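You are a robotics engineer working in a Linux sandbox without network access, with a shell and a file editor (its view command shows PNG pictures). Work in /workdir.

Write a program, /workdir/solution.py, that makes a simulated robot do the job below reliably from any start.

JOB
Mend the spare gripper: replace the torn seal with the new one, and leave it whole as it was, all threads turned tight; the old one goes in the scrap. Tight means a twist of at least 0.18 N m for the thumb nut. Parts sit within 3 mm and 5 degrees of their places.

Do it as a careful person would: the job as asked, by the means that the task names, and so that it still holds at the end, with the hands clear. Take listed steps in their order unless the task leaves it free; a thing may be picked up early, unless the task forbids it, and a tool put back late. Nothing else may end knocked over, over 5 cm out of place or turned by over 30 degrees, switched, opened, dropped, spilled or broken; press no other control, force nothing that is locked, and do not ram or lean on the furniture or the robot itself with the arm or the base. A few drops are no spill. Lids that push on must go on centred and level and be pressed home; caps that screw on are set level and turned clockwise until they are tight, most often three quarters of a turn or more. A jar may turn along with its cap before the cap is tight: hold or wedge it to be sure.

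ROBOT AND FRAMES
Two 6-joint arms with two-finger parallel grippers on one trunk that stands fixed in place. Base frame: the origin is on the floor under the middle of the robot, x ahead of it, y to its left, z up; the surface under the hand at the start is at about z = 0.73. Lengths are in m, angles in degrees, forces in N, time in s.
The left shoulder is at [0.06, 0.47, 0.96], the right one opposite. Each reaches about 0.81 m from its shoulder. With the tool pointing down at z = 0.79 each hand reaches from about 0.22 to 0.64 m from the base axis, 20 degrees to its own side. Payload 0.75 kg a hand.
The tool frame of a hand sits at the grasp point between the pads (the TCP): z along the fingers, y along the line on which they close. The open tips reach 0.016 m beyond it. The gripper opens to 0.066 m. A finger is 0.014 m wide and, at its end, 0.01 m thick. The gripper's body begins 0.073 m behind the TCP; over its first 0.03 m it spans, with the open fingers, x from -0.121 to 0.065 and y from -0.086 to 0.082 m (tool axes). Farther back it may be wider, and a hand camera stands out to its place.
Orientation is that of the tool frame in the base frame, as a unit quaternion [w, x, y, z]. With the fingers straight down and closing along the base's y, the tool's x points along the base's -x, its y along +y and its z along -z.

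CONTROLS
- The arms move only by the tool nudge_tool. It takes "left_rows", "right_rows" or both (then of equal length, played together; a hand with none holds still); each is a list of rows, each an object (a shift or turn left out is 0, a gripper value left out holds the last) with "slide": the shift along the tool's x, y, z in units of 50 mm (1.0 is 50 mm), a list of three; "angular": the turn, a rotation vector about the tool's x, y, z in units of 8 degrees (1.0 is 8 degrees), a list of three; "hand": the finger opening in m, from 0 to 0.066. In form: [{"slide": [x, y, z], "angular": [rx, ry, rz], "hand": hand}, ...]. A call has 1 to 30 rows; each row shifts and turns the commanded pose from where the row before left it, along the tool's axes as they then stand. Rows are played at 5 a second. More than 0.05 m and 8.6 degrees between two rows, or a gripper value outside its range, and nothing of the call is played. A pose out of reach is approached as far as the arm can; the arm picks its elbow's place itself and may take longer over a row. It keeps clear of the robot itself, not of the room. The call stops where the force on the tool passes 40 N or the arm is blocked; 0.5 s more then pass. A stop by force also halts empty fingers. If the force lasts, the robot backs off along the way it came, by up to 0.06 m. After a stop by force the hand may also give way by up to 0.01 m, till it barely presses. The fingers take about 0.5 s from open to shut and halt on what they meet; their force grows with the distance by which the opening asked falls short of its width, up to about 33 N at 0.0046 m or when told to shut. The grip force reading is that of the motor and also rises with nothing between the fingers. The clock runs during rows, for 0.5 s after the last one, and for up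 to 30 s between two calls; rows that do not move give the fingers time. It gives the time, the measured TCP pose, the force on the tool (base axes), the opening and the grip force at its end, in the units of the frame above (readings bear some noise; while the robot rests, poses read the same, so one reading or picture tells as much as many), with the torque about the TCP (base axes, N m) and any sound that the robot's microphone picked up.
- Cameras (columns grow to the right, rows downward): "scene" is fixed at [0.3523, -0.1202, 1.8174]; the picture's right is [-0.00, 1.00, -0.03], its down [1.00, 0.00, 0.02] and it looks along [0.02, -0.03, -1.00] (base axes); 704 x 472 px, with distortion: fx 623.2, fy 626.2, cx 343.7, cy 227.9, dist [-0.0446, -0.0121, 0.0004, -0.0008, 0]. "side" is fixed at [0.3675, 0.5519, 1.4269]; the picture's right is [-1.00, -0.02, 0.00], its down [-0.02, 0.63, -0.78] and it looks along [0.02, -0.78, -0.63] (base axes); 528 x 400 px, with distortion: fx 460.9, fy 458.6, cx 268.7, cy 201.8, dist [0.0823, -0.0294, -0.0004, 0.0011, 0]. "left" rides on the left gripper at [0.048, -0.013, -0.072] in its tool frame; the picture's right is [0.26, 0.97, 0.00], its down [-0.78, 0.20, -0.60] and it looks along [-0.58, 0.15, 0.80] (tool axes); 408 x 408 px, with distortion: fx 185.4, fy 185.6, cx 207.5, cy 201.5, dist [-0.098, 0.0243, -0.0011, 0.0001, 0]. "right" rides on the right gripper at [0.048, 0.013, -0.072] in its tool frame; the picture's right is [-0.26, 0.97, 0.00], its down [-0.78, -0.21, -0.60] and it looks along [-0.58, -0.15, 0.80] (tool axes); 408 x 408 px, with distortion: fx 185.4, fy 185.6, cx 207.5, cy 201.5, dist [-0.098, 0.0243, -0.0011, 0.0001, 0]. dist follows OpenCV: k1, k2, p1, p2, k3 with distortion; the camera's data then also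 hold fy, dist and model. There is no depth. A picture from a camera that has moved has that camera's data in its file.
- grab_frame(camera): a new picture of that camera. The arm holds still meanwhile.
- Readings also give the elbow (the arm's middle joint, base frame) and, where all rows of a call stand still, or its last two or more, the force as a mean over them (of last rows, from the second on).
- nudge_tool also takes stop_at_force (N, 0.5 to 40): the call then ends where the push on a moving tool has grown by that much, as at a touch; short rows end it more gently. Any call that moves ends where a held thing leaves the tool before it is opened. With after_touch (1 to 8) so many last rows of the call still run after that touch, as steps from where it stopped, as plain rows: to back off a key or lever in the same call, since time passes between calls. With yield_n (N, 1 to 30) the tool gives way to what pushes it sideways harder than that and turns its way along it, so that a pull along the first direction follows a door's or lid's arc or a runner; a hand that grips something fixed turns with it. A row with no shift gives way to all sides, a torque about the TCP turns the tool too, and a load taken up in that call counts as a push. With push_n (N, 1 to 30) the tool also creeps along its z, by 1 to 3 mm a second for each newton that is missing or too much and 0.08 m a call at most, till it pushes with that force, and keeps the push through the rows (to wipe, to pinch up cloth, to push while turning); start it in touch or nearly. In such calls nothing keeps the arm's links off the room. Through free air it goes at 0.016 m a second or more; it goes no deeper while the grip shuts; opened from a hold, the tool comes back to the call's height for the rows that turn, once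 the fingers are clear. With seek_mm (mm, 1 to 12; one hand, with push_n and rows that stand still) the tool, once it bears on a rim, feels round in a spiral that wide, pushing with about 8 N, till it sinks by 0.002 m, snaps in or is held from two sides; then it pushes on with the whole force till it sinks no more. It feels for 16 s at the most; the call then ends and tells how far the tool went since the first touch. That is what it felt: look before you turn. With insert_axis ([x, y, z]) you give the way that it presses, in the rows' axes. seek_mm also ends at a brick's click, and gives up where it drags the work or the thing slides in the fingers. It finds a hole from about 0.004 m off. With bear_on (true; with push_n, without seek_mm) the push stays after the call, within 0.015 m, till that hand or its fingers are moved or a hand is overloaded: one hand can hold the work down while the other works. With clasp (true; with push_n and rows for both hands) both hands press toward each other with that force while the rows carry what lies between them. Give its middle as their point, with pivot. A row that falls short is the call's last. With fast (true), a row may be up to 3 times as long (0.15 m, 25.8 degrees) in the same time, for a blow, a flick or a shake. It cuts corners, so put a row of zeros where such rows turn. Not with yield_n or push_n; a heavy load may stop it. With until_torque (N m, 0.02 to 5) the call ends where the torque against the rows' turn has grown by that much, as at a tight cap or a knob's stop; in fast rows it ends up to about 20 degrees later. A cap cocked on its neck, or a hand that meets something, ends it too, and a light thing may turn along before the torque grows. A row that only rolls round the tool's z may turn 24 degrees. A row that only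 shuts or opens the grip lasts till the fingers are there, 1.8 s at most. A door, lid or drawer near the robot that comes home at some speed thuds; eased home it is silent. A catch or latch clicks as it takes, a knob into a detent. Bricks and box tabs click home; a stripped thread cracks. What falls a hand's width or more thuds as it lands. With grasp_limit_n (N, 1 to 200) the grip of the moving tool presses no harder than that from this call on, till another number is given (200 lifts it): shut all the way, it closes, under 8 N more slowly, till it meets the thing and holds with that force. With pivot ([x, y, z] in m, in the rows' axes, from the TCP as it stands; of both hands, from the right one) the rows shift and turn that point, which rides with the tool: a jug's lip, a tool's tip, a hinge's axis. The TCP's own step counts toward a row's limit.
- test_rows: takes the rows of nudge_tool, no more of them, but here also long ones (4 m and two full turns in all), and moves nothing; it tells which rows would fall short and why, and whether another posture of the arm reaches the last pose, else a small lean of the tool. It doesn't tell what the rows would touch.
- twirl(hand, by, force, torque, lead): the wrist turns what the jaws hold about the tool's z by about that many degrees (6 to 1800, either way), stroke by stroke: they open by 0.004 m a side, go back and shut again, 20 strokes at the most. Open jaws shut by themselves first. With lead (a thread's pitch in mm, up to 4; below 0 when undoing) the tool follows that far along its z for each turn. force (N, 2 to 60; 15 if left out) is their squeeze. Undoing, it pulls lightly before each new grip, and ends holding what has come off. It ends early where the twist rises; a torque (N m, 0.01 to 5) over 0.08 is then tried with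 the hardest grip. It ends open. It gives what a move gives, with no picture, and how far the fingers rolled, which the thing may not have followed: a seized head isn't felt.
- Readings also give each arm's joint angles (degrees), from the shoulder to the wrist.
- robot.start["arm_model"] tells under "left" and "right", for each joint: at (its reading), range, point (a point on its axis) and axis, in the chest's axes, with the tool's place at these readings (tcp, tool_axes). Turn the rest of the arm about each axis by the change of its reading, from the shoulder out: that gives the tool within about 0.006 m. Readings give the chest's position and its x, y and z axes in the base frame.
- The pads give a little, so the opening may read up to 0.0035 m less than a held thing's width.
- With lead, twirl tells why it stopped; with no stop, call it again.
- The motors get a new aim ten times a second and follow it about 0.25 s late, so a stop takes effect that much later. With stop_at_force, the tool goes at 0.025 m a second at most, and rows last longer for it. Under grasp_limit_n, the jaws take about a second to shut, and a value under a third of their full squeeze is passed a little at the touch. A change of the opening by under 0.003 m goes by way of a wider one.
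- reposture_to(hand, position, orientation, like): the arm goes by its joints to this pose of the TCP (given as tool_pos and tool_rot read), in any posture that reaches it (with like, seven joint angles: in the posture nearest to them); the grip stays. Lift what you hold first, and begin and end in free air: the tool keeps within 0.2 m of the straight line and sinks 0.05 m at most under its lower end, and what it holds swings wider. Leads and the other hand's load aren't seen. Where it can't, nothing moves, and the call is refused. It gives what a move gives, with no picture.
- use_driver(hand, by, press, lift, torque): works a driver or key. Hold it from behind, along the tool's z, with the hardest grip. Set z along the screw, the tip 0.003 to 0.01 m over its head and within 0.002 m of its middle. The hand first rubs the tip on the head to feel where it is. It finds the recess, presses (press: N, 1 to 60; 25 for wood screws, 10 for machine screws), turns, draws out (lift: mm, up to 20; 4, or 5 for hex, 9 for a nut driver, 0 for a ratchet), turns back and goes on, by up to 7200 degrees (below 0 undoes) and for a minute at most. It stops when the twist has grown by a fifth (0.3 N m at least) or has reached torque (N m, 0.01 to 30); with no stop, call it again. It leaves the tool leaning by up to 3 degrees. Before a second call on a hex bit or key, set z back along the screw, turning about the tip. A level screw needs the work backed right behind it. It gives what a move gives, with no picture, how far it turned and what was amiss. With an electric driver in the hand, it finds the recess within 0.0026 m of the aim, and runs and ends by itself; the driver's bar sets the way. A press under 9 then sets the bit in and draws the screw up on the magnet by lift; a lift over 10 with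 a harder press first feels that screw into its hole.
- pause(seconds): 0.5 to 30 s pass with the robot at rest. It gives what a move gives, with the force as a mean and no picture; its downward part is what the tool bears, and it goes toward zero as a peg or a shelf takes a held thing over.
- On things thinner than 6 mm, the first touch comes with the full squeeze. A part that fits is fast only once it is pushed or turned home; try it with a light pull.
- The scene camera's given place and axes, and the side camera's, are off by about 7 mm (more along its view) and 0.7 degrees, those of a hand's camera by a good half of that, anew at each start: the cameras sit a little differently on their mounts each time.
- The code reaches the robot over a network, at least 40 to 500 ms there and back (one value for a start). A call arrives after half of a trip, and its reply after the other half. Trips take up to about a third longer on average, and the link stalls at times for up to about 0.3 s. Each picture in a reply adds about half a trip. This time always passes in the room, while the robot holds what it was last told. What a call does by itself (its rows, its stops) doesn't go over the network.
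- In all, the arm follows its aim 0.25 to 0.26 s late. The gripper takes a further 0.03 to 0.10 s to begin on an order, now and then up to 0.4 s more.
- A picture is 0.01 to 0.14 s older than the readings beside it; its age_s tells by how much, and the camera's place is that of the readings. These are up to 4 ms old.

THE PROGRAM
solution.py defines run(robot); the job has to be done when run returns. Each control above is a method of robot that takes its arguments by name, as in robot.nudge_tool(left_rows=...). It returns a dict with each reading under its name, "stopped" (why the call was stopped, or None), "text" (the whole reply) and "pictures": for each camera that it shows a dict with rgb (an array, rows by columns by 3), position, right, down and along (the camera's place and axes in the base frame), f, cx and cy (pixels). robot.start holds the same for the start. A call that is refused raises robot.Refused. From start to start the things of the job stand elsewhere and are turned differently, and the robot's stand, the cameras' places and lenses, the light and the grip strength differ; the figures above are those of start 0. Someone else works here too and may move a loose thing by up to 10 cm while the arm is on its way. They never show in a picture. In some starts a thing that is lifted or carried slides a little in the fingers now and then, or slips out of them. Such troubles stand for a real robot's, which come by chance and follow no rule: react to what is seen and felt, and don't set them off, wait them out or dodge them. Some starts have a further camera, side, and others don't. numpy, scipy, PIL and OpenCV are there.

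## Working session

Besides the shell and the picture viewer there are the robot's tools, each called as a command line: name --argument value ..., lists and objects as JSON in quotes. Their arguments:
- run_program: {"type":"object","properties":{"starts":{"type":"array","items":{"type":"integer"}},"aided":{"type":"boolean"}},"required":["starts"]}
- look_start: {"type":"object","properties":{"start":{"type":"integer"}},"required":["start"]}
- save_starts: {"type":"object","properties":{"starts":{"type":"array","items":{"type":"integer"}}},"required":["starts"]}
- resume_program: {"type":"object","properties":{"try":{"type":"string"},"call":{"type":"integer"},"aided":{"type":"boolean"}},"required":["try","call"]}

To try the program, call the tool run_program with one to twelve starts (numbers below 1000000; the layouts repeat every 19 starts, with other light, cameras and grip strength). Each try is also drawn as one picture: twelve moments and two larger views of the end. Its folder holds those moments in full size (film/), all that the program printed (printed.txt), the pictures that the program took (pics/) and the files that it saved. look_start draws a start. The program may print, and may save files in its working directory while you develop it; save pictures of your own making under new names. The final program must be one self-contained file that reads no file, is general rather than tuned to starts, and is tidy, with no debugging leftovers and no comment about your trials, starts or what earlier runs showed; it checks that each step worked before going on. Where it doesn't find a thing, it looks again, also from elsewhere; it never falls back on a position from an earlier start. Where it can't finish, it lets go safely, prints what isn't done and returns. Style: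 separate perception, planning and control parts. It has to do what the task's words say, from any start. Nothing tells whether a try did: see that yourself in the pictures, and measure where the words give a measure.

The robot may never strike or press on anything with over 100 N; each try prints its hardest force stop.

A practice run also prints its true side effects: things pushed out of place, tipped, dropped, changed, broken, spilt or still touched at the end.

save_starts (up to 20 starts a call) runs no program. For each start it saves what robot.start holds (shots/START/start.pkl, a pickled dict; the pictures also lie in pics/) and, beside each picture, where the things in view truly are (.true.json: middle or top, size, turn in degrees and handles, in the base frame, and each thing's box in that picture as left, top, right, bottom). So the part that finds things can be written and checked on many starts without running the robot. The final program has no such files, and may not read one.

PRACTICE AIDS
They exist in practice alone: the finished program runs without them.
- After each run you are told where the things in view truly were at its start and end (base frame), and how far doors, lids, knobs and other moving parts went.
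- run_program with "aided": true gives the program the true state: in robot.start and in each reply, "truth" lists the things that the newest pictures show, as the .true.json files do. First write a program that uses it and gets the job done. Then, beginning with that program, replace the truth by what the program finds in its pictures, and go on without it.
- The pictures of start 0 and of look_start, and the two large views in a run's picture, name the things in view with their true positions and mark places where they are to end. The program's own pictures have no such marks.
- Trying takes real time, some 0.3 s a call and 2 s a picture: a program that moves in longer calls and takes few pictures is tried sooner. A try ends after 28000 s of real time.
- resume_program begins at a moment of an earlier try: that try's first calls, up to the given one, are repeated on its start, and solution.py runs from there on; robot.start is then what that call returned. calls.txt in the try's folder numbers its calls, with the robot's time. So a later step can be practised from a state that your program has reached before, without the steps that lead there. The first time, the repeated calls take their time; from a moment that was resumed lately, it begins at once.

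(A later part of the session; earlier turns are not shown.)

```bash
cd /workdir; cat src/z_job.py
```

```text
# ----------------------------------------------------------------------------
# The job
# ----------------------------------------------------------------------------

class Job:
    """Takes the spare gripper apart, changes its seal and puts it together again."""

    ATTEMPTS = 24

    def __init__(self, robot):
        start, sides = robot.start, ("right", "left")
        chest = pose(start["chest position"], Rotation.from_matrix(np.array(start["chest axes"]).T).as_matrix())
        linkages = {side: Linkage(start["arm_model"][side], chest) for side in sides}
        calibration = Calibration(linkages, {side: linkages[side].angles(reading_pose(start, side)) for side in sides})
        self.robot, self.bench = robot, Bench(calibration)
        self.arms = [Arm(robot, side, linkages[side], calibration) for side in sides]
        self.hands = Hands(self.bench, self.arms)
        bench = self.bench
        self.steps = [*((thing, "table") for thing in (*bench.fingers, *bench.nuts, bench.plate)), (bench.torn, "tray"),
                      *((thing, "seat") for thing in (bench.seal, bench.plate, *bench.nuts, *bench.fingers))]

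    def survey(self):
        """Finds the spare gripper, calibrates both hands on it, finds the tray and the new seal and maps the table."""
        bench = self.bench
        views = [self.calibrate_camera(arm) for arm in self.arms] + self.find_stand()
        self.arms.sort(key=lambda arm: np.linalg.norm(arm.linkage.shoulder - bench.stand[:3, 3]))
        views += self.calibrate_arms()
        self.spot(bench.tray, views, -0.2)
        self.spot(bench.seal, views[::-1], 0.2)
        for view in views:
            if view.arm is self.arms[0]:
                self.hands.eyes.sight_tray(view)
        T = bench.where(bench.seal)
        bench.note(bench.seal, upright((*T[:2, 3], bench.level + BLOCK_HIGH), yaw_of(T)))
        bench.chart(view.top(bench.level) for view in views)
        reserve_spots(bench, *self.arms)

    def calibrate_camera(self, arm):
        """Takes a hand home and finds where its camera sits; returns the view from there."""
        first = View(arm, self.robot.start["pictures"][arm.side])
        arm.glide((home_of(arm), CRUISE), opening=OPEN)
        view = arm.look()
        arm.mount = fit_mount(arm, [first, view])
        return view

    def find_stand(self):
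        """Looks down on the table from one place after another till the spare gripper shows; returns the views."""
        views = []
        for x, y in ((0.33, -0.15), (0.33, 0.15), (0.42, -0.2), (0.42, 0.2), (0.3, 0), (0.4, -0.4), (0.4, 0.4)):
            arm = self.arms[y > 0]
            self.hands.go_home(self.arms[y <= 0])
            arm.glide((upright((x, y, TABLE + 0.33)) @ FLIP, CRUISE))
            views.append(arm.look())
            if self.hands.eyes.sight_stand(views[-1]):
                return views
        raise Missing("the spare gripper cannot be found")

    def calibrate_arms(self):
        """Looks at the spare gripper twice with each hand; returns the views."""
        (worker, helper), views = self.arms, []
        for arm, aside, height, yaw in ((worker, (-0.02, -0.03), 0.28, 90), (worker, (-0.02, 0.03), 0.28, -90),
                                        (helper, (0, 0), 0.3, 0), (helper, (-0.06, 0.05), 0.26, 25)):
            view = self.hands.look_at(arm, self.bench.stand[:3, 3] + (*aside, 0), height, yaw * DEG)
            if view:
                self.hands.eyes.sight_stand(view)
                views.append(view)
        return views

    def spot(self, thing, views, aside):
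        """Finds a thing in one of the views, or else goes looking for it, first that far beside the spare gripper."""
        for view in views:
            T = self.hands.eyes.search(view, thing, view.camera[:3, 3], 0.35)
            if T is not None:
                return self.bench.note(thing, T)
        thing.last_seen = self.bench.stand[:3, 3] + (0, aside, 0)
        self.hands.find(thing)

    def arrived(self, thing, destination):
        if destination == "seat":
            return thing.seated and thing.fast
        if thing.seated:
            return False
        if destination == "tray":
            return self.bench.in_tray(thing) == 1
        return self.bench.height_of(thing) < 12 * MM and self.bench.in_tray(thing) == 0

    def advance(self, thing, destination):
        """Makes one move toward the destination."""
        hands = self.hands
        plan = plan_move(self.bench, self.arms, thing, destination)
        if plan is None:
            return self.dislodge(thing)
        if destination == "seat" and thing.seated and thing.kind is NUT:
            return hands.tighten(plan)
        hands.take(plan)
        if not plan.final:
            hands.set_down(plan.arm, plan.goal)
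        elif destination == "tray":
            hands.scrap(plan.arm, plan.goal)
        else:
            hands.fit(plan.arm, plan.goal)

    def dislodge(self, thing):
        """Makes room round a thing that cannot be taken: pulls off a finger, to push it into the open with."""
        bench = self.bench
        for finger in bench.fingers:
            if finger.seated and finger is not thing:
                self.steps.append((finger, "seat"))
                return self.advance(finger, "table")
        push = plan_push(bench, self.arms, thing)
        bench.pare()
        if not push:
            bench.lose(thing, bench.where(thing)[:3, 3])
            raise Trouble(f"there is no way to take the {thing.name}")
        self.hands.push(thing, *push)

    def bring(self, thing, destination):
        """Gets a thing to the table, into the tray or fast on its seat, in as many moves as it takes."""
        trouble = None
        for _ in range(self.ATTEMPTS):
            try:
                if trouble:
                    self.hands.recover(trouble)
                trouble = None
                for wanted in (self.bench.tray, thing):
                    if self.bench.where(wanted) is None:
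                        self.hands.find(wanted)
                if self.arrived(thing, destination):
                    return
                self.advance(thing, destination)
            except (Trouble, self.robot.Refused) as error:
                print("trying again:", error)
                trouble = error
        raise Trouble(f"the {thing.name} could not be brought to the {destination}")

    def mend(self):
        self.survey()
        while self.steps:
            self.bring(*self.steps[0])
            self.steps.pop(0)

    def withdraw(self, trouble):
        """Lets go of what is still held and takes the hands clear, as far as they can go."""
        for move in (partial(self.hands.recover, trouble), *(partial(self.hands.go_home, arm) for arm in self.arms)):
            try:
                move()
            except (Trouble, self.robot.Refused) as error:
                print("while withdrawing:", error)


def run(robot):
    job, trouble = Job(robot), None
    try:
        job.mend()
    except Exception as error:                           # whatever went wrong, the hands still have to let go
        trouble = error
        print("stopped:", error)
    job.withdraw(trouble)
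    for thing, destination in job.steps:
        print(f"not done: {thing.name} to the {destination}")
```

```bash
cd /workdir; sed -n 1,420p src/h_skills.py
```

```text
# ----------------------------------------------------------------------------
# Control: what the hands can do
# ----------------------------------------------------------------------------

CRUISE, CAREFUL, GENTLE = 32 * MM, 9 * MM, 5 * MM       # the tool's way in one row
SAG = 9 * MM                                             # how far a held thing may slide or droop on its way
PRESS = 3 * MM                                           # how far a thing is aimed beyond where it comes to rest
BORNE = 9                                                # N from below, beyond which it surely has
STROKE, NUT_CLEAR = 155 * DEG, 34 * MM                   # half a stroke of the wrist; the jaws' opening between strokes
SNUG, FIRM, TIGHT = 0.12, 0.23, 0.31                     # N m beyond the wrist's own friction


class Hands:
    """Looks, takes, carries, fits and screws, with one hand over the bench at a time."""

    def __init__(self, bench, arms):
        self.bench, self.arms, self.eyes = bench, arms, Eyes(bench)
        self.headroom = 18 * MM

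    def travel(self, arm, goal, opening=None):
        """Sends the other hand home and goes to a pose."""
        for other in self.arms:
            if other is not arm:
                self.go_home(other)
        self.cross(arm, goal, opening)

    def cross(self, arm, goal, opening=None):
        """Goes to a pose over whatever is in the way."""
        points = loaded_points(arm, max(arm.width, opening or 0))
        rise, *way = route(arm, goal, Terrain(self.bench), points, self.headroom + (SAG if arm.held else 0))
        if arm.glide((rise, CAREFUL), *((T, CRUISE) for T in way), (goal, CAREFUL), opening=opening):
            self.headroom += 15 * MM
            self.bench.shun(goal[:3, 3])
            raise Trouble(f"the {arm.side} hand met something on its way")

    def go_home(self, arm):
        if np.linalg.norm(arm.tool[:3, 3] - home_of(arm)[:3, 3]) > 40 * MM:
            self.cross(arm, home_of(arm))

    def look_at(self, arm, target, height, yaw=0.0):
        """A view of a point from that high over the table, or None if the arm cannot get one."""
        T = viewpoint(arm, target, height, Terrain(self.bench), yaw)
        if T is None:
            return None
        self.travel(arm, T, None if arm.held else OPEN)
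        return arm.look()

    def look_past(self, arm, T):
        """A view from beside a pose, so that the held thing does not hide what is under it."""
        self.travel(arm, min((T @ shift(y=side * 60 * MM) for side in (1, -1)), key=lambda T: T[0, 3]))
        return arm.look()

    def find(self, thing):
        """Looks for a thing round where it was last seen, from one place after another; after several sightings
        that came to nothing, from other places first."""
        looks = search_pattern(thing.last_seen, self.bench.stand[:3, 3])
        first = 2 * max(len(thing.tried) - 2, 0) % len(looks)
        for target, height, yaw, radius in looks[first:] + looks[:first]:
            arm = min([arm for arm in self.arms if arm.held] or self.arms,
                      key=lambda arm: np.linalg.norm(target - arm.linkage.shoulder) + 0.1 * self.arms.index(arm))
            view = self.look_at(arm, target, height, yaw * DEG)
            if view is None:
                continue
            self.eyes.sight_tray(view)
            for leaning in (False, True)[len(thing.tried) > 1:]:
                T = self.eyes.search(view, thing, target, radius, leaning)
                if T is not None:
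                    return self.bench.note(thing, T)
        raise Missing(f"the {thing.name} cannot be found")

    def confirm(self, view, thing):
        if not self.eyes.verify(view, thing):
            raise Trouble(f"the {thing.name} is not where it was")

    def reach(self, plan):
        """Brings the open jaws round a thing; returns the tool's aim."""
        arm, hold, thing = plan.arm, plan.hold, plan.hold.thing
        thing.tried.append(plan.tool)
        self.travel(arm, backed(plan.tool, hover_height(hold)), hold.grasp.opening)
        view = arm.look()
        if not thing.seated:
            self.eyes.sight_tray(view)
        self.confirm(view, thing)
        T = adjusted(self.bench, plan)
        if T is None:
            raise Trouble(f"the {thing.name} lies otherwise than planned")
        above = backed(T, hover_height(hold) - 22 * MM)
        arm.glide((above, CAREFUL))
        arm.settle(above, across=1.8 * MM, height=5 * MM, spin=2 * DEG)
        stopped = arm.glide((T, CAREFUL), free=False)
        if not stopped:
            arm.settle(T, across=2 * MM, height=1.2 * MM, spin=3 * DEG, tries=2, free=False)
        if stopped or gap(arm.tool, T)[2] > 6.5 * MM:
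            raise Trouble(f"the jaws met something on their way to the {thing.name}")
        return T

    def take(self, plan):
        arm, hold, thing = plan.arm, plan.hold, plan.hold.thing
        T = self.reach(plan)
        if thing.kind is NUT and thing.seated:
            resting = self.unscrew(arm, thing)
            hold.T = shift(z=resting[2, 3] - self.bench.where(thing)[2, 3] - hold.T[2, 3]) @ hold.T
        elif abs(arm.grip(0) - hold.grasp.width) < 3 * MM:
            hold.T = shift(*gap(arm.tool, T)[:3] * (1, 0, 1)) @ hold.T
        else:
            raise Trouble(f"the jaws did not close well on the {thing.name}")
        arm.held, thing.tried = hold, []
        self.bench.lose(thing, arm.tool[:3, 3])
        move = way_out(arm, self.bench)
        if move is not None:
            raised = shift(z=7 * MM) @ arm.tool
            arm.glide((raised, GENTLE), (move @ raised, GENTLE), free=False)

    def let_go(self, arm):
        """Opens the jaws without first easing off, backs away and looks at what was left there; returns that view."""
        hold, thing = arm.held, arm.held.thing
        self.bench.note(thing, tidied(thing.kind, arm.tool @ hold.T))
        arm.held = None
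        arm.grip(hold.grasp.release)
        arm.glide((backed(arm.tool, hover_height(hold)), CAREFUL))
        view = arm.look()
        self.confirm(view, thing)
        return view

    def set_down(self, arm, goal):
        T = goal @ inv(arm.held.T)
        self.travel(arm, shift(z=14 * MM) @ T)
        for height in (PRESS / 2, -PRESS):
            if arm.glide((shift(z=height) @ T, GENTLE), free=False) or arm.force[2] > BORNE:
                break
        return self.let_go(arm)

    def scrap(self, arm, goal):
        """Lays the held thing into the tray, after a look past it to see that the tray is still there."""
        bench, hold = self.bench, arm.held
        view = self.look_past(arm, shift(z=70 * MM) @ goal @ inv(hold.T))
        self.eyes.check_hold(view)
        if not self.eyes.verify(view, bench.tray):
            self.find(bench.tray)
        goal, _ = best_goal(arm, hold, arm.tool, tray_goals(bench), Terrain(bench))
        if goal is None:
            raise Trouble(f"the {hold.thing.name} cannot go into the tray as it is held")
        self.confirm(self.set_down(arm, goal), bench.tray)

    def fit(self, arm, goal):
        """Threads the held part on to its posts or studs and lets it go on its seat."""
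        hold, bench, thing = arm.held, self.bench, arm.held.thing
        seat = min((bench.seat_of(thing) @ alike for alike in thing.kind.alike),
                   key=lambda T: np.linalg.norm(gap(bench.stand @ T, goal)))
        gates = {NUT: [STUD_TOP], FINGER: [POST_TOP]}.get(thing.kind, [POST_TOP, STUD_TOP])

        def tool_at(height):
            return bench.stand @ shift(z=height - seat[2, 3]) @ seat @ inv(hold.T)

        def height():
            return (arm.tool @ hold.T)[2, 3] - bench.level

        def passes(gate, radii):
            T = arm.lifted(tool_at(gate), 3.5 * MM)
            if np.linalg.norm(gap(arm.tool, T)[:3]) > 5 * MM:
                arm.glide((T, GENTLE))
            arm.settle(T, hold.T[:3, 3], across=0.7 * MM, height=2 * MM, spin=0.5 * MM / thing.kind.radius)
            for attempt in range(3):
                depth = height() - gate + (4 + attempt) * MM
                miss = apply(tool_at(gate), hold.T[:3, 3]) - apply(arm.tool, hold.T[:3, 3])
                if attempt:
                    arm.stir(depth, hold.T[:3, 3], miss[:2], radii[attempt])
                else:
                    arm.sink(depth)
                if height() < gate - 2.5 * MM:
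                    return True
            return False

        for again, radii in enumerate((mm(0, 1.5, 3), mm(0, 3, 4.5), mm(0, 3, 6))):
            if again and thing.kind.slab:
                self.eyes.sight_stand(self.look_past(arm, tool_at(gates[0] + 45 * MM)))
            self.travel(arm, tool_at(gates[0] + 22 * MM))
            view = arm.look()
            if not self.eyes.check_hold(view):
                raise Trouble(f"the {thing.name} has shifted in the jaws")
            self.eyes.sight_stand(view)
            if strain(arm, tool_at(seat[2, 3])) == np.inf or tool_at(0)[2, 2] > -np.cos(30 * DEG):
                raise Trouble(f"the {thing.name} sits too crooked in the jaws")
            if all(passes(gate, radii) for gate in gates):
                break
        else:
            raise Trouble(f"the {thing.name} does not go on")
        arm.heard = ""
        if thing.kind is not NUT:
            for beyond in mm(5, 8, 11, 14):
                arm.glide((tool_at(seat[2, 3] - beyond), GENTLE), free=False)
                if clicked(arm) if thing.kind is FINGER else height() < seat[2, 3] + 1.5 * MM:
                    break
        self.let_go(arm)
        thing.fast = thing.seated and (thing.kind is not NUT) and (thing.kind is not FINGER or clicked(arm))

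    def push(self, thing, pusher, start, end):
        """Pushes a thing along, with the jaws or with a finger that is then put back."""
        arm, rake = pusher.arm, pusher.rake
        if rake:
            planned = rake.hold.T[:3, 3]
            self.take(rake)
        thing.tried.append(start)
        self.travel(arm, backed(start, STEP_IN), None if rake else PRONGS)
        view = arm.look()
        self.confirm(view, thing)
        if rake:
            self.eyes.check_hold(view)
            start, end = (T @ shift(*planned - rake.hold.T[:3, 3]) for T in (start, end))
        stroke = end[:3, 3] - start[:3, 3]
        if arm.glide((start, GENTLE), free=False):
            raise Trouble(f"there is no room behind the {thing.name}")
        arm.settle(start, rake.hold.T[:3, 3] if rake else (0, 0, TIP_REACH), 2 * MM, tries=2, spin=3 * DEG, free=False)
        self.bench.lose(thing, self.bench.where(thing)[:3, 3] + stroke)
        clear = shift(*-RUN_UP * unit(stroke)) @ end
        if (arm.glide((end, GENTLE), free=False) or
                arm.glide((clear, GENTLE), (backed(end, STEP_IN), CAREFUL), free=False)):
            raise Trouble(f"the {thing.name} cannot be pushed that way")
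        if rake:
            self.set_down(arm, rake.goal)

    def regrip(self, arm, nut, roll):
        """Opens the jaws a little, rolls the wrist back and takes the nut again."""
        arm.relax(NUT_CLEAR)
        over = (self.bench.stand @ nut.seat)[:3, 3]
        T = arm.tool
        T[:3, 3] = *over[:2], np.clip(T[2, 3], over[2] + 20 * MM, over[2] + 24 * MM)
        arm.settle(T, across=2.5 * MM, height=1.5 * MM, tries=2, free=False)
        arm.roll(roll - arm.q[5])
        if abs(arm.grip(0) - 2 * NUT_RADIUS) > 3.5 * MM:
            raise Trouble("the jaws did not close well on the thumb nut")

    def unscrew(self, arm, nut):
        """Turns a nut back till it follows a light pull; returns the tool's pose from before that pull."""
        for _ in range(20):
            self.regrip(arm, nut, STROKE)
            arm.roll(-2 * STROKE)
            nut.turned -= STROKE - arm.q[5]
            if nut.turned < -0.05 * NUT_THREAD:
                nut.fast, nut.turned, before = False, 0.0, arm.tool
                arm.sink(-8 * MM)
                if arm.tool[2, 3] - before[2, 3] > 2 * MM:
                    return before
        raise Trouble("a thumb nut does not come off")

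    def screw_down(self, arm, nut):
        """Turns a nut on till it is tight; one that binds too soon is turned back and started anew."""
        idle = []
        for _ in range(20):
            self.regrip(arm, nut, -STROKE)
            while arm.q[5] < STROKE - 15 * DEG:
                before = arm.q[5]
                stopped = arm.roll(min(STROKE - before, 200 * DEG), 8 * DEG, until_torque=SNUG)
                nut.turned += arm.q[5] - before
                if not stopped:
                    idle.append(arm.twist)
                elif self.draws_tight(arm, np.clip(np.median(idle), 0.03, 0.1) if idle else 0.1):
                    if nut.turned < 0.7 * NUT_THREAD:
                        arm.glide((self.unscrew(arm, nut), GENTLE), free=False)
                    return
        raise Trouble("a thumb nut does not get tight")

    @staticmethod
    def draws_tight(arm, friction):
        """Turns on in small steps; true if the twist grows to the full, or if the jaws slip round at nearly that."""
        peak = 0
        for count in range(20):
            arm.roll(3 * DEG)
            twist = arm.twist - friction
            peak = max(peak, twist)
            if twist > TIGHT or (peak > FIRM and twist < peak - SNUG):
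                return True
            if arm.q[5] > STROKE + 8 * DEG or (count > 2 and twist < SNUG / 2):
                break
        return False

    def tighten(self, plan):
        arm, nut = plan.arm, plan.hold.thing
        self.reach(plan)
        self.screw_down(arm, nut)
        arm.relax(NUT_CLEAR)
        arm.glide((backed(arm.tool, hover_height(plan.hold)), CAREFUL))
        if not nut.turned:
            raise Trouble("a thumb nut did not start straight")
        nut.fast = True
        self.eyes.sight_stand(arm.look())

    def recover(self, trouble):
        """After a step that failed: puts down what is still held and backs away with open jaws."""
        for arm in self.arms:
            hold = arm.held
            if hold and not isinstance(trouble, Slipped):
                arm.relax()
                terrain, kind = Terrain(self.bench), hold.thing.kind
                for rest in kind.rests:
                    goals = table_goals(self.bench, hold.thing, self.arms[0], arm, terrain, rest, arm.tool[:3, 3])
                    goal, _ = best_goal(arm, hold, arm.tool, goals, terrain)
                    if goal is not None:
                        return self.set_down(arm, goal)
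                room = terrain.clearance(arm.tool, loaded_points(arm, arm.width))
                arm.glide((shift(z=-max(room, 0)) @ arm.tool, CAREFUL), free=False)
            if hold:
                self.bench.lose(hold.thing, arm.tool[:3, 3])
                arm.held = None
            if Terrain(self.bench).clearance(arm.tool, hand_points(arm.width)) < 15 * MM or hold:
                arm.relax(min(OPEN, max(arm.width, 20 * MM) + 10 * MM))
                arm.glide((backed(arm.tool, 40 * MM), CAREFUL), free=False)


def clicked(arm):
    """Whether a catch was heard to take, and not to come undone since."""
    return arm.heard.rfind("snap") > arm.heard.rfind("pop")
```

run_program --starts '[124,125,126,127,128,129,130,131,132,133,134,135]' --aided false

```text
start 124: the program ran to its end; ended at 1001 s after 391 calls; force stops 0; side effects: none; picture: runs/040_start124/film.png
truly, at the start (base frame, m): seal middle [0.369, 0.078, 0.749], turned -100.0 degrees; cover plate middle [0.364, -0.13, 0.856], turned -90.0 degrees; thumb nut middle [0.364, -0.067, 0.869], turned -90.0 degrees; gripper finger middle [0.364, -0.107, 0.901], turned -90.0 degrees; thumb nut middle [0.364, -0.193, 0.869], turned -90.0 degrees; gripper finger middle [0.364, -0.153, 0.901], turned 90.0 degrees; torn seal middle [0.364, -0.13, 0.847], turned -90.0 degrees; scrap top [0.454, -0.4, 0.733], turned -90.0 degrees; garnish board middle [0.299, 0.535, 0.803], turned 0.0 degrees; beaker middle [0.464, 0.545, 0.771], turned 90.0 degrees; garnish board middle [0.299, 0.49, 0.803], turned 0.0 degrees; garnish board middle [0.299, 0.445, 0.803], turned 0.0 degrees; beaker middle [0.464, 0.445, 0.771], turned 90.0 degrees; board block middle [0.299, 0.49,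 0.743], turned -90.0 degrees; leaflet middle [0.663, 0.79, 0.863], turned -90.0 degrees; scrap tray middle [0.454, -0.4, 0.745], turned -90.0 degrees
truly, at the end (base frame, m): seal middle [0.363, -0.129, 0.847], turned -90.0 degrees; cover plate middle [0.364, -0.129, 0.856], turned -90.0 degrees; thumb nut middle [0.364, -0.067, 0.869], turned -97.0 degrees; gripper finger middle [0.364, -0.107, 0.901], turned -89.0 degrees; thumb nut middle [0.364, -0.193, 0.869], turned -79.0 degrees; gripper finger middle [0.364, -0.153, 0.901], turned 90.0 degrees; torn seal middle [0.458, -0.4, 0.739], turned -90.0 degrees; scrap top [0.458, -0.4, 0.733], turned -90.0 degrees; garnish board middle [0.299, 0.445, 0.803], turned 0.0 degrees; garnish board middle [0.299, 0.49, 0.803], turned 0.0 degrees; garnish board middle [0.299, 0.535, 0.803], turned 0.0 degrees; beaker middle [0.464, 0.445, 0.771], turned 90.0 degrees; board block middle [0.299, 0.49, 0.743], turned -90.0 degrees; scrap tray middle [0.458, -0.4, 0.745], turned -90.0 degrees; beaker middle [0.464, 0.545, 0.771], turned 90.0 degrees; seal block middle [0.368, 0.078, 0.737], turned -100.0 degrees

start 125: the program ran to its end; ended at 915 s after 364 calls; force stops 0; side effects: none; picture: runs/040_start125/film.png
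truly, at the start (base frame, m): seal middle [0.324, 0.02, 0.749], turned -110.0 degrees; cover plate middle [0.364, -0.13, 0.856], turned -90.0 degrees; thumb nut middle [0.364, -0.067, 0.869], turned -90.0 degrees; gripper finger middle [0.364, -0.107, 0.901], turned -90.0 degrees; thumb nut middle [0.364, -0.193, 0.869], turned -90.0 degrees; gripper finger middle [0.364, -0.153, 0.901], turned 90.0 degrees; torn seal middle [0.364, -0.13, 0.847], turned -90.0 degrees; scrap top [0.454, -0.4, 0.733], turned -90.0 degrees; seal block middle [0.324, 0.02, 0.737], turned -110.0 degrees; scrap tray middle [0.454, -0.4, 0.745], turned -90.0 degrees; leaflet middle [0.636, -0.017, 0.863], turned -83.0 degrees
truly, at the end (base frame, m): seal middle [0.363, -0.129, 0.847], turned -90.0 degrees; cover plate middle [0.364, -0.129, 0.856], turned -90.0 degrees; thumb nut middle [0.364, -0.067, 0.869], turned -100.0 degrees; gripper finger middle [0.364, -0.107, 0.901], turned -89.0 degrees; thumb nut middle [0.364, -0.193, 0.869], turned -103.0 degrees; gripper finger middle [0.364, -0.153, 0.901], turned 90.0 degrees; torn seal middle [0.457, -0.4, 0.739], turned -90.0 degrees; scrap top [0.46, -0.4, 0.733], turned -90.0 degrees; garnish board middle [0.299, 0.445, 0.803], turned 0.0 degrees; garnish board middle [0.299, 0.49, 0.803], turned 0.0 degrees; garnish board middle [0.299, 0.535, 0.803], turned 0.0 degrees; beaker middle [0.464, 0.445, 0.771], turned 90.0 degrees; board block middle [0.299, 0.49, 0.743], turned -90.0 degrees; scrap tray middle [0.46, -0.4, 0.745], turned -90.0 degrees; beaker middle [0.464, 0.545, 0.771], turned 90.0 degrees

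start 126: the program ran to its end; ended at 1313 s after 509 calls; force stops 1, the hardest at 47 N; side effects: none; picture: runs/040_start126/film.png
truly, at the start (base frame, m): seal middle [0.354, 0.119, 0.749], turned -78.0 degrees; cover plate middle [0.364, -0.13, 0.856], turned -90.0 degrees; thumb nut middle [0.364, -0.067, 0.869], turned -90.0 degrees; gripper finger middle [0.364, -0.107, 0.901], turned -90.0 degrees; thumb nut middle [0.364, -0.193, 0.869], turned -90.0 degrees; gripper finger middle [0.364, -0.153, 0.901], turned 90.0 degrees; torn seal middle [0.364, -0.13, 0.847], turned -90.0 degrees; scrap top [0.454, -0.4, 0.733], turned -90.0 degrees; seal block middle [0.354, 0.119, 0.737], turned -78.0 degrees; scrap tray middle [0.454, -0.4, 0.745], turned -90.0 degrees; leaflet middle [0.645, -0.199, 0.863], turned -87.0 degrees
truly, at the end (base frame, m): seal middle [0.365, -0.129, 0.847], turned -90.0 degrees; cover plate middle [0.364, -0.129, 0.856], turned -90.0 degrees; thumb nut middle [0.364, -0.067, 0.869], turned -16.0 degrees; gripper finger middle [0.364, -0.107, 0.901], turned -90.0 degrees; thumb nut middle [0.364, -0.193, 0.869], turned 52.0 degrees; gripper finger middle [0.364, -0.153, 0.901], turned 90.0 degrees; torn seal middle [0.455, -0.402, 0.739], turned -89.0 degrees; scrap top [0.453, -0.4, 0.733], turned -89.0 degrees; beaker middle [0.464, 0.445, 0.771], turned 90.0 degrees; board block middle [0.299, 0.49, 0.743], turned -90.0 degrees; scrap tray middle [0.453, -0.4, 0.745], turned -89.0 degrees; seal block middle [0.353, 0.119, 0.737], turned -77.0 degrees; leaflet middle [0.645, -0.199, 0.863], turned -87.0 degrees
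trying again: the finger slipped out of the jaws
trying again: the finger is not where it was

start 127: the program ran to its end; ended at 906 s after 391 calls; force stops 0; side effects: none; picture: runs/040_start127/film.png
truly, at the start (base frame, m): seal middle [0.469, 0.1, 0.749], turned -60.0 degrees; cover plate middle [0.414, -0.13, 0.856], turned -90.0 degrees; thumb nut middle [0.414, -0.067, 0.869], turned -90.0 degrees; gripper finger middle [0.414, -0.107, 0.901], turned -90.0 degrees; thumb nut middle [0.414, -0.193, 0.869], turned -90.0 degrees; gripper finger middle [0.414, -0.153, 0.901], turned 90.0 degrees; torn seal middle [0.414, -0.13, 0.847], turned -90.0 degrees; scrap top [0.504, -0.4, 0.733], turned -90.0 degrees; seal block middle [0.469, 0.1, 0.737], turned -60.0 degrees; scrap tray middle [0.504, -0.4, 0.745], turned -90.0 degrees
truly, at the end (base frame, m): seal middle [0.415, -0.129, 0.847], turned -90.0 degrees; cover plate middle [0.414, -0.129, 0.856], turned -90.0 degrees; thumb nut middle [0.414, -0.067, 0.869], turned -19.0 degrees; gripper finger middle [0.414, -0.107, 0.901], turned -88.0 degrees; thumb nut middle [0.414, -0.193, 0.869], turned -60.0 degrees; gripper finger middle [0.414, -0.153, 0.901], turned 90.0 degrees; torn seal middle [0.51, -0.4, 0.739], turned -91.0 degrees; scrap top [0.51, -0.4, 0.733], turned -90.0 degrees; garnish board middle [0.349, 0.445, 0.803], turned 0.0 degrees; board block middle [0.349, 0.49, 0.743], turned -90.0 degrees; beaker middle [0.514, 0.445, 0.771], turned 90.0 degrees; scrap tray middle [0.51, -0.4, 0.745], turned -90.0 degrees; seal block middle [0.469, 0.1, 0.737], turned -60.0 degrees

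start 128: the program ran to its end; ended at 981 s after 426 calls; force stops 0; side effects: none; picture: runs/040_start128/film.png
truly, at the start (base frame, m): seal middle [0.372, 0.09, 0.749], turned -115.0 degrees; cover plate middle [0.414, -0.13, 0.856], turned -90.0 degrees; thumb nut middle [0.414, -0.067, 0.869], turned -90.0 degrees; gripper finger middle [0.414, -0.107, 0.901], turned -90.0 degrees; thumb nut middle [0.414, -0.193, 0.869], turned -90.0 degrees; gripper finger middle [0.414, -0.153, 0.901], turned 90.0 degrees; torn seal middle [0.414, -0.13, 0.847], turned -90.0 degrees; scrap top [0.504, -0.4, 0.733], turned -90.0 degrees; seal block middle [0.372, 0.09, 0.737], turned -115.0 degrees; scrap tray middle [0.504, -0.4, 0.745], turned -90.0 degrees; leaflet middle [0.708, -0.166, 0.863], turned -86.0 degrees
truly, at the end (base frame, m): seal middle [0.414, -0.129, 0.847], turned -90.0 degrees; cover plate middle [0.413, -0.129, 0.856], turned -90.0 degrees; thumb nut middle [0.414, -0.067, 0.869], turned -130.0 degrees; gripper finger middle [0.414, -0.107, 0.901], turned -90.0 degrees; thumb nut middle [0.414, -0.193, 0.869], turned -103.0 degrees; gripper finger middle [0.414, -0.153, 0.901], turned 90.0 degrees; torn seal middle [0.504, -0.4, 0.739], turned -90.0 degrees; scrap top [0.507, -0.4, 0.733], turned -90.0 degrees; garnish board middle [0.349, 0.445, 0.803], turned 0.0 degrees; garnish board middle [0.349, 0.49, 0.803], turned 0.0 degrees; garnish board middle [0.349, 0.535, 0.803], turned 0.0 degrees; board block middle [0.349, 0.49, 0.743], turned -90.0 degrees; beaker middle [0.514, 0.445, 0.771], turned 90.0 degrees; scrap tray middle [0.507, -0.4, 0.745], turned -90.0 degrees; seal block middle [0.372, 0.09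, 0.737], turned -115.0 degrees
trying again: the cover plate is not where it was
trying again: the jaws did not close well on the thumb nut

start 129: the program ran to its end; ended at 979 s after 413 calls; force stops 0; side effects: none; picture: runs/040_start129/film.png
truly, at the start (base frame, m): seal middle [0.373, 0.084, 0.749], turned -66.0 degrees; cover plate middle [0.414, -0.13, 0.856], turned -90.0 degrees; thumb nut middle [0.414, -0.067, 0.869], turned -90.0 degrees; gripper finger middle [0.414, -0.107, 0.901], turned -90.0 degrees; thumb nut middle [0.414, -0.193, 0.869], turned -90.0 degrees; gripper finger middle [0.414, -0.153, 0.901], turned 90.0 degrees; torn seal middle [0.414, -0.13, 0.847], turned -90.0 degrees; scrap top [0.504, -0.4, 0.733], turned -90.0 degrees; seal block middle [0.373, 0.084, 0.737], turned -66.0 degrees; scrap tray middle [0.504, -0.4, 0.745], turned -90.0 degrees
truly, at the end (base frame, m): seal middle [0.414, -0.13, 0.847], turned -90.0 degrees; cover plate middle [0.414, -0.13, 0.856], turned -90.0 degrees; thumb nut middle [0.414, -0.067, 0.869], turned -100.0 degrees; gripper finger middle [0.414, -0.107, 0.901], turned -89.0 degrees; thumb nut middle [0.414, -0.193, 0.869], turned -112.0 degrees; gripper finger middle [0.414, -0.153, 0.901], turned 90.0 degrees; torn seal middle [0.508, -0.4, 0.739], turned -90.0 degrees; scrap top [0.509, -0.4, 0.733], turned -90.0 degrees; garnish board middle [0.349, 0.445, 0.803], turned 0.0 degrees; garnish board middle [0.349, 0.49, 0.803], turned 0.0 degrees; garnish board middle [0.349, 0.535, 0.803], turned 0.0 degrees; board block middle [0.349, 0.49, 0.743], turned -90.0 degrees; beaker middle [0.514, 0.445, 0.771], turned 90.0 degrees; scrap tray middle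 [0.509, -0.4, 0.745], turned -90.0 degrees; beaker middle [0.514, 0.545, 0.771], turned 90.0 degrees; seal block middle [0.371, 0.083, 0.737], turned -67.0 degrees
trying again: the cover plate is not where it was
trying again: the cover plate slipped out of the jaws
trying again: the thumb nut lies otherwise than planned

start 130: the program ran to its end; ended at 1284 s after 488 calls; force stops 0; side effects: none; picture: runs/040_start130/film.png
truly, at the start (base frame, m): seal middle [0.509, 0.111, 0.749], turned -89.0 degrees; cover plate middle [0.414, -0.13, 0.856], turned -90.0 degrees; thumb nut middle [0.414, -0.067, 0.869], turned -90.0 degrees; gripper finger middle [0.414, -0.107, 0.901], turned -90.0 degrees; thumb nut middle [0.414, -0.193, 0.869], turned -90.0 degrees; gripper finger middle [0.414, -0.153, 0.901], turned 90.0 degrees; torn seal middle [0.414, -0.13, 0.847], turned -90.0 degrees; scrap top [0.504, -0.4, 0.733], turned -90.0 degrees; seal block middle [0.509, 0.111, 0.737], turned -89.0 degrees; scrap tray middle [0.504, -0.4, 0.745], turned -90.0 degrees
truly, at the end (base frame, m): seal middle [0.415, -0.13, 0.847], turned -90.0 degrees; cover plate middle [0.415, -0.129, 0.856], turned -90.0 degrees; thumb nut middle [0.414, -0.067, 0.869], turned -109.0 degrees; gripper finger middle [0.414, -0.107, 0.901], turned -90.0 degrees; thumb nut middle [0.414, -0.193, 0.869], turned -80.0 degrees; gripper finger middle [0.414, -0.153, 0.901], turned 90.0 degrees; torn seal middle [0.502, -0.4, 0.739], turned -90.0 degrees; scrap top [0.505, -0.4, 0.733], turned -90.0 degrees; garnish board middle [0.349, 0.445, 0.803], turned 0.0 degrees; garnish board middle [0.349, 0.49, 0.803], turned 0.0 degrees; board block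 middle [0.349, 0.49, 0.743], turned -90.0 degrees; scrap tray middle [0.505, -0.4, 0.745], turned -90.0 degrees; seal block middle [0.509, 0.111, 0.737], turned -89.0 degrees
trying again: the finger slipped out of the jaws
trying again: the finger lies otherwise than planned
trying again: the finger is not where it was
trying again: the finger is not where it was

start 131: the program ran to its end; ended at 930 s after 381 calls; force stops 0; side effects: none; picture: runs/040_start131/film.png
truly, at the start (base frame, m): seal middle [0.479, 0.078, 0.749], turned -113.0 degrees; cover plate middle [0.414, -0.13, 0.856], turned -90.0 degrees; thumb nut middle [0.414, -0.067, 0.869], turned -90.0 degrees; gripper finger middle [0.414, -0.107, 0.901], turned -90.0 degrees; thumb nut middle [0.414, -0.193, 0.869], turned -90.0 degrees; gripper finger middle [0.414, -0.153, 0.901], turned 90.0 degrees; torn seal middle [0.414, -0.13, 0.847], turned -90.0 degrees; scrap top [0.363, -0.274, 0.733], turned 144.0 degrees; seal block middle [0.479, 0.078, 0.737], turned -113.0 degrees; scrap tray middle [0.363, -0.274, 0.745], turned 144.0 degrees; leaflet middle [0.687, -0.105, 0.863], turned -81.0 degrees
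truly, at the end (base frame, m): seal middle [0.414, -0.13, 0.847], turned -90.0 degrees; cover plate middle [0.414, -0.131, 0.856], turned -90.0 degrees; thumb nut middle [0.414, -0.067, 0.869], turned -104.0 degrees; gripper finger middle [0.414, -0.107, 0.901], turned -89.0 degrees; thumb nut middle [0.414, -0.193, 0.869], turned -121.0 degrees; gripper finger middle [0.414, -0.153, 0.901], turned 90.0 degrees; torn seal middle [0.373, -0.282, 0.739], turned -35.0 degrees; scrap top [0.364, -0.274, 0.733], turned 145.0 degrees; garnish board middle [0.349, 0.445, 0.803], turned 0.0 degrees; garnish board middle [0.349, 0.49, 0.803], turned 0.0 degrees; garnish board middle [0.349, 0.535, 0.803], turned 0.0 degrees; scrap tray middle [0.364, -0.274, 0.745], turned 145.0 degrees; board block middle [0.349, 0.49, 0.743], turned -90.0 degrees; beaker middle [0.514, 0.445, 0.771], turned 90.0 degrees; beaker middle [0.514, 0.545, 0.771], turned 90.0 degrees

start 132: the program ran to its end; ended at 1105 s after 436 calls; force stops 0; side effects: none; picture: runs/040_start132/film.png
truly, at the start (base frame, m): seal middle [0.415, 0.107, 0.749], turned -129.0 degrees; cover plate middle [0.364, -0.18, 0.856], turned -90.0 degrees; thumb nut middle [0.364, -0.117, 0.869], turned -90.0 degrees; gripper finger middle [0.364, -0.157, 0.901], turned -90.0 degrees; thumb nut middle [0.364, -0.243, 0.869], turned -90.0 degrees; gripper finger middle [0.364, -0.203, 0.901], turned 90.0 degrees; torn seal middle [0.364, -0.18, 0.847], turned -90.0 degrees; scrap top [0.454, -0.45, 0.733], turned -90.0 degrees; seal block middle [0.415, 0.107, 0.737], turned -129.0 degrees; scrap tray middle [0.454, -0.45, 0.745], turned -90.0 degrees
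truly, at the end (base frame, m): seal middle [0.364, -0.179, 0.847], turned 90.0 degrees; cover plate middle [0.364, -0.179, 0.856], turned -90.0 degrees; thumb nut middle [0.364, -0.117, 0.869], turned -116.0 degrees; gripper finger middle [0.364, -0.157, 0.901], turned -90.0 degrees; thumb nut middle [0.364, -0.243, 0.869], turned 28.0 degrees; gripper finger middle [0.364, -0.203, 0.901], turned 90.0 degrees; torn seal middle [0.454, -0.449, 0.739], turned -89.0 degrees; scrap top [0.449, -0.45, 0.733], turned -90.0 degrees; beaker middle [0.464, 0.395, 0.771], turned 90.0 degrees; scrap tray middle [0.449, -0.45, 0.745], turned -90.0 degrees; seal block middle [0.415, 0.107, 0.737], turned -129.0 degrees
trying again: the new seal is not where it was
trying again: the new seal sits too crooked in the jaws

start 133: the program ran to its end; ended at 916 s after 386 calls; force stops 0; side effects: none; picture: runs/040_start133/film.png
truly, at the start (base frame, m): seal middle [0.376, 0.017, 0.749], turned -83.0 degrees; cover plate middle [0.414, -0.13, 0.856], turned -90.0 degrees; thumb nut middle [0.414, -0.067, 0.869], turned -90.0 degrees; gripper finger middle [0.414, -0.107, 0.901], turned -90.0 degrees; thumb nut middle [0.414, -0.193, 0.869], turned -90.0 degrees; gripper finger middle [0.414, -0.153, 0.901], turned 90.0 degrees; torn seal middle [0.414, -0.13, 0.847], turned -90.0 degrees; scrap top [0.504, -0.4, 0.733], turned -90.0 degrees; garnish board middle [0.349, 0.535, 0.803], turned 0.0 degrees; garnish board middle [0.349, 0.49, 0.803], turned 0.0 degrees; beaker middle [0.514, 0.545, 0.771], turned 90.0 degrees; garnish board middle [0.349, 0.445, 0.803], turned 0.0 degrees; board block middle [0.349, 0.49, 0.743], turned -90.0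 degrees; beaker middle [0.514, 0.445, 0.771], turned 90.0 degrees; scrap tray middle [0.504, -0.4, 0.745], turned -90.0 degrees; leaflet middle [0.713, 0.79, 0.863], turned -90.0 degrees
truly, at the end (base frame, m): seal middle [0.414, -0.131, 0.847], turned -89.0 degrees; cover plate middle [0.415, -0.129, 0.856], turned -90.0 degrees; thumb nut middle [0.414, -0.067, 0.869], turned -77.0 degrees; gripper finger middle [0.414, -0.107, 0.901], turned -90.0 degrees; thumb nut middle [0.414, -0.193, 0.869], turned -140.0 degrees; gripper finger middle [0.414, -0.153, 0.901], turned 90.0 degrees; torn seal middle [0.507, -0.402, 0.739], turned -90.0 degrees; scrap top [0.507, -0.4, 0.733], turned -90.0 degrees; garnish board middle [0.349, 0.445, 0.803], turned 0.0 degrees; garnish board middle [0.349, 0.49, 0.803], turned 0.0 degrees; garnish board middle [0.349, 0.535, 0.803], turned 0.0 degrees; board block middle [0.349, 0.49, 0.743], turned -90.0 degrees; beaker middle [0.514, 0.445, 0.771], turned 90.0 degrees; scrap tray middle [0.507, -0.4, 0.745], turned -90.0 degrees; beaker middle [0.514, 0.545, 0.771], turned 90.0 degrees

start 134: the program ran to its end; ended at 1068 s after 402 calls; force stops 0; side effects: none; picture: runs/040_start134/film.png
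truly, at the start (base frame, m): seal middle [0.413, 0.12, 0.749], turned -93.0 degrees; cover plate middle [0.414, -0.13, 0.856], turned -90.0 degrees; thumb nut middle [0.414, -0.067, 0.869], turned -90.0 degrees; gripper finger middle [0.414, -0.107, 0.901], turned -90.0 degrees; thumb nut middle [0.414, -0.193, 0.869], turned -90.0 degrees; gripper finger middle [0.414, -0.153, 0.901], turned 90.0 degrees; torn seal middle [0.414, -0.13, 0.847], turned -90.0 degrees; scrap top [0.504, -0.4, 0.733], turned -90.0 degrees; seal block middle [0.413, 0.12, 0.737], turned -93.0 degrees; scrap tray middle [0.504, -0.4, 0.745], turned -90.0 degrees
truly, at the end (base frame, m): seal middle [0.415, -0.131, 0.847], turned -90.0 degrees; cover plate middle [0.415, -0.129, 0.856], turned -90.0 degrees; thumb nut middle [0.414, -0.067, 0.869], turned -122.0 degrees; gripper finger middle [0.414, -0.107, 0.901], turned -89.0 degrees; thumb nut middle [0.414, -0.193, 0.869], turned -127.0 degrees; gripper finger middle [0.414, -0.153, 0.901], turned 90.0 degrees; torn seal middle [0.506, -0.398, 0.739], turned -91.0 degrees; scrap top [0.507, -0.4, 0.733], turned -90.0 degrees; garnish board middle [0.349, 0.445, 0.803], turned 0.0 degrees; garnish board middle [0.349, 0.49, 0.803], turned 0.0 degrees; garnish board middle [0.349, 0.535, 0.803], turned 0.0 degrees; board block middle [0.349, 0.49, 0.743], turned -90.0 degrees; beaker middle [0.514, 0.445, 0.771], turned 90.0 degrees; scrap tray middle [0.507, -0.4, 0.745], turned -90.0 degrees; beaker middle [0.514, 0.545, 0.771], turned 90.0 degrees; seal block middle [0.412, 0.12, 0.737], turned -93.0 degrees

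start 135: the program ran to its end; ended at 922 s after 360 calls; force stops 0; side effects: none; picture: runs/040_start135/film.png
truly, at the start (base frame, m): seal middle [0.375, 0.037, 0.749], turned -87.0 degrees; cover plate middle [0.364, -0.18, 0.856], turned -90.0 degrees; thumb nut middle [0.364, -0.117, 0.869], turned -90.0 degrees; gripper finger middle [0.364, -0.157, 0.901], turned -90.0 degrees; thumb nut middle [0.364, -0.243, 0.869], turned -90.0 degrees; gripper finger middle [0.364, -0.203, 0.901], turned 90.0 degrees; torn seal middle [0.364, -0.18, 0.847], turned -90.0 degrees; scrap top [0.454, -0.45, 0.733], turned -90.0 degrees; seal block middle [0.375, 0.037, 0.737], turned -87.0 degrees; scrap tray middle [0.454, -0.45, 0.745], turned -90.0 degrees; leaflet middle [0.654, -0.135, 0.863], turned -85.0 degrees
truly, at the end (base frame, m): seal middle [0.364, -0.179, 0.847], turned -90.0 degrees; cover plate middle [0.364, -0.179, 0.856], turned -90.0 degrees; thumb nut middle [0.364, -0.117, 0.869], turned -112.0 degrees; gripper finger middle [0.364, -0.157, 0.901], turned -90.0 degrees; thumb nut middle [0.364, -0.243, 0.869], turned -141.0 degrees; gripper finger middle [0.364, -0.203, 0.901], turned 90.0 degrees; torn seal middle [0.459, -0.45, 0.739], turned -90.0 degrees; scrap top [0.463, -0.45, 0.733], turned -90.0 degrees; beaker middle [0.464, 0.395, 0.771], turned 90.0 degrees; scrap tray middle [0.463, -0.45, 0.745], turned -90.0 degrees; seal block middle [0.376, 0.037, 0.737], turned -87.0 degrees
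```

```bash
cd /workdir; ls runs/040_start126 | head; ls runs/040_start126/film; head -5 runs/040_start126/calls.txt | cut -c1-400; grep -n -i "stop\|force" runs/040_start126/calls.txt | grep -v until_torque | head -10 | cut -c1-300; cat calls.py | head -30
```

```text
calls.txt
film
film.png
pics
printed.txt
solution.py
00_0s.png
01_47s.png
02_87s.png
03_142s.png
04_206s.png
05_293s.png
06_464s.png
07_642s.png
08_844s.png
09_988s.png
10_1168s.png
11_1313s.png
1 2.8 s nudge_tool
2 2.9 s grab_frame
3 7.6 s nudge_tool
4 7.7 s grab_frame
5 11.8 s nudge_tool
import pickle,numpy as np,sys,glob
class U(pickle.Unpickler):
    def persistent_load(u,i): return type('X',(),{})
    def find_class(u,m,n):
        try: return super().find_class(m,n)
        except Exception: return type(n,(),{})
def calls(run):
    log=U(open(glob.glob('runs/%s*/log.pkl'%run)[0],'rb')).load()
    return [e for e in log if e[0] in('nudge_tool','grab_frame','pause')]
if __name__=='__main__':
    cs=calls(sys.argv[1]);off=int(sys.argv[4]) if len(sys.argv)>4 else 0
    for i in range(int(sys.argv[2]),int(sys.argv[3])+1):
        n,kw,r=cs[i-1-off]
        if n=='nudge_tool':
            s='right' if 'right_rows' in kw else 'left'
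            print(i,s,len(kw[s+'_rows']),r[s+'_tool_pos'],r[s+'_wrist_force'],r[s+'_moment'],r[s+'_gripper_width'],r[s+'_finger_force'],(r['stopped'] or '')[:90])
        else: print(i,n)
```

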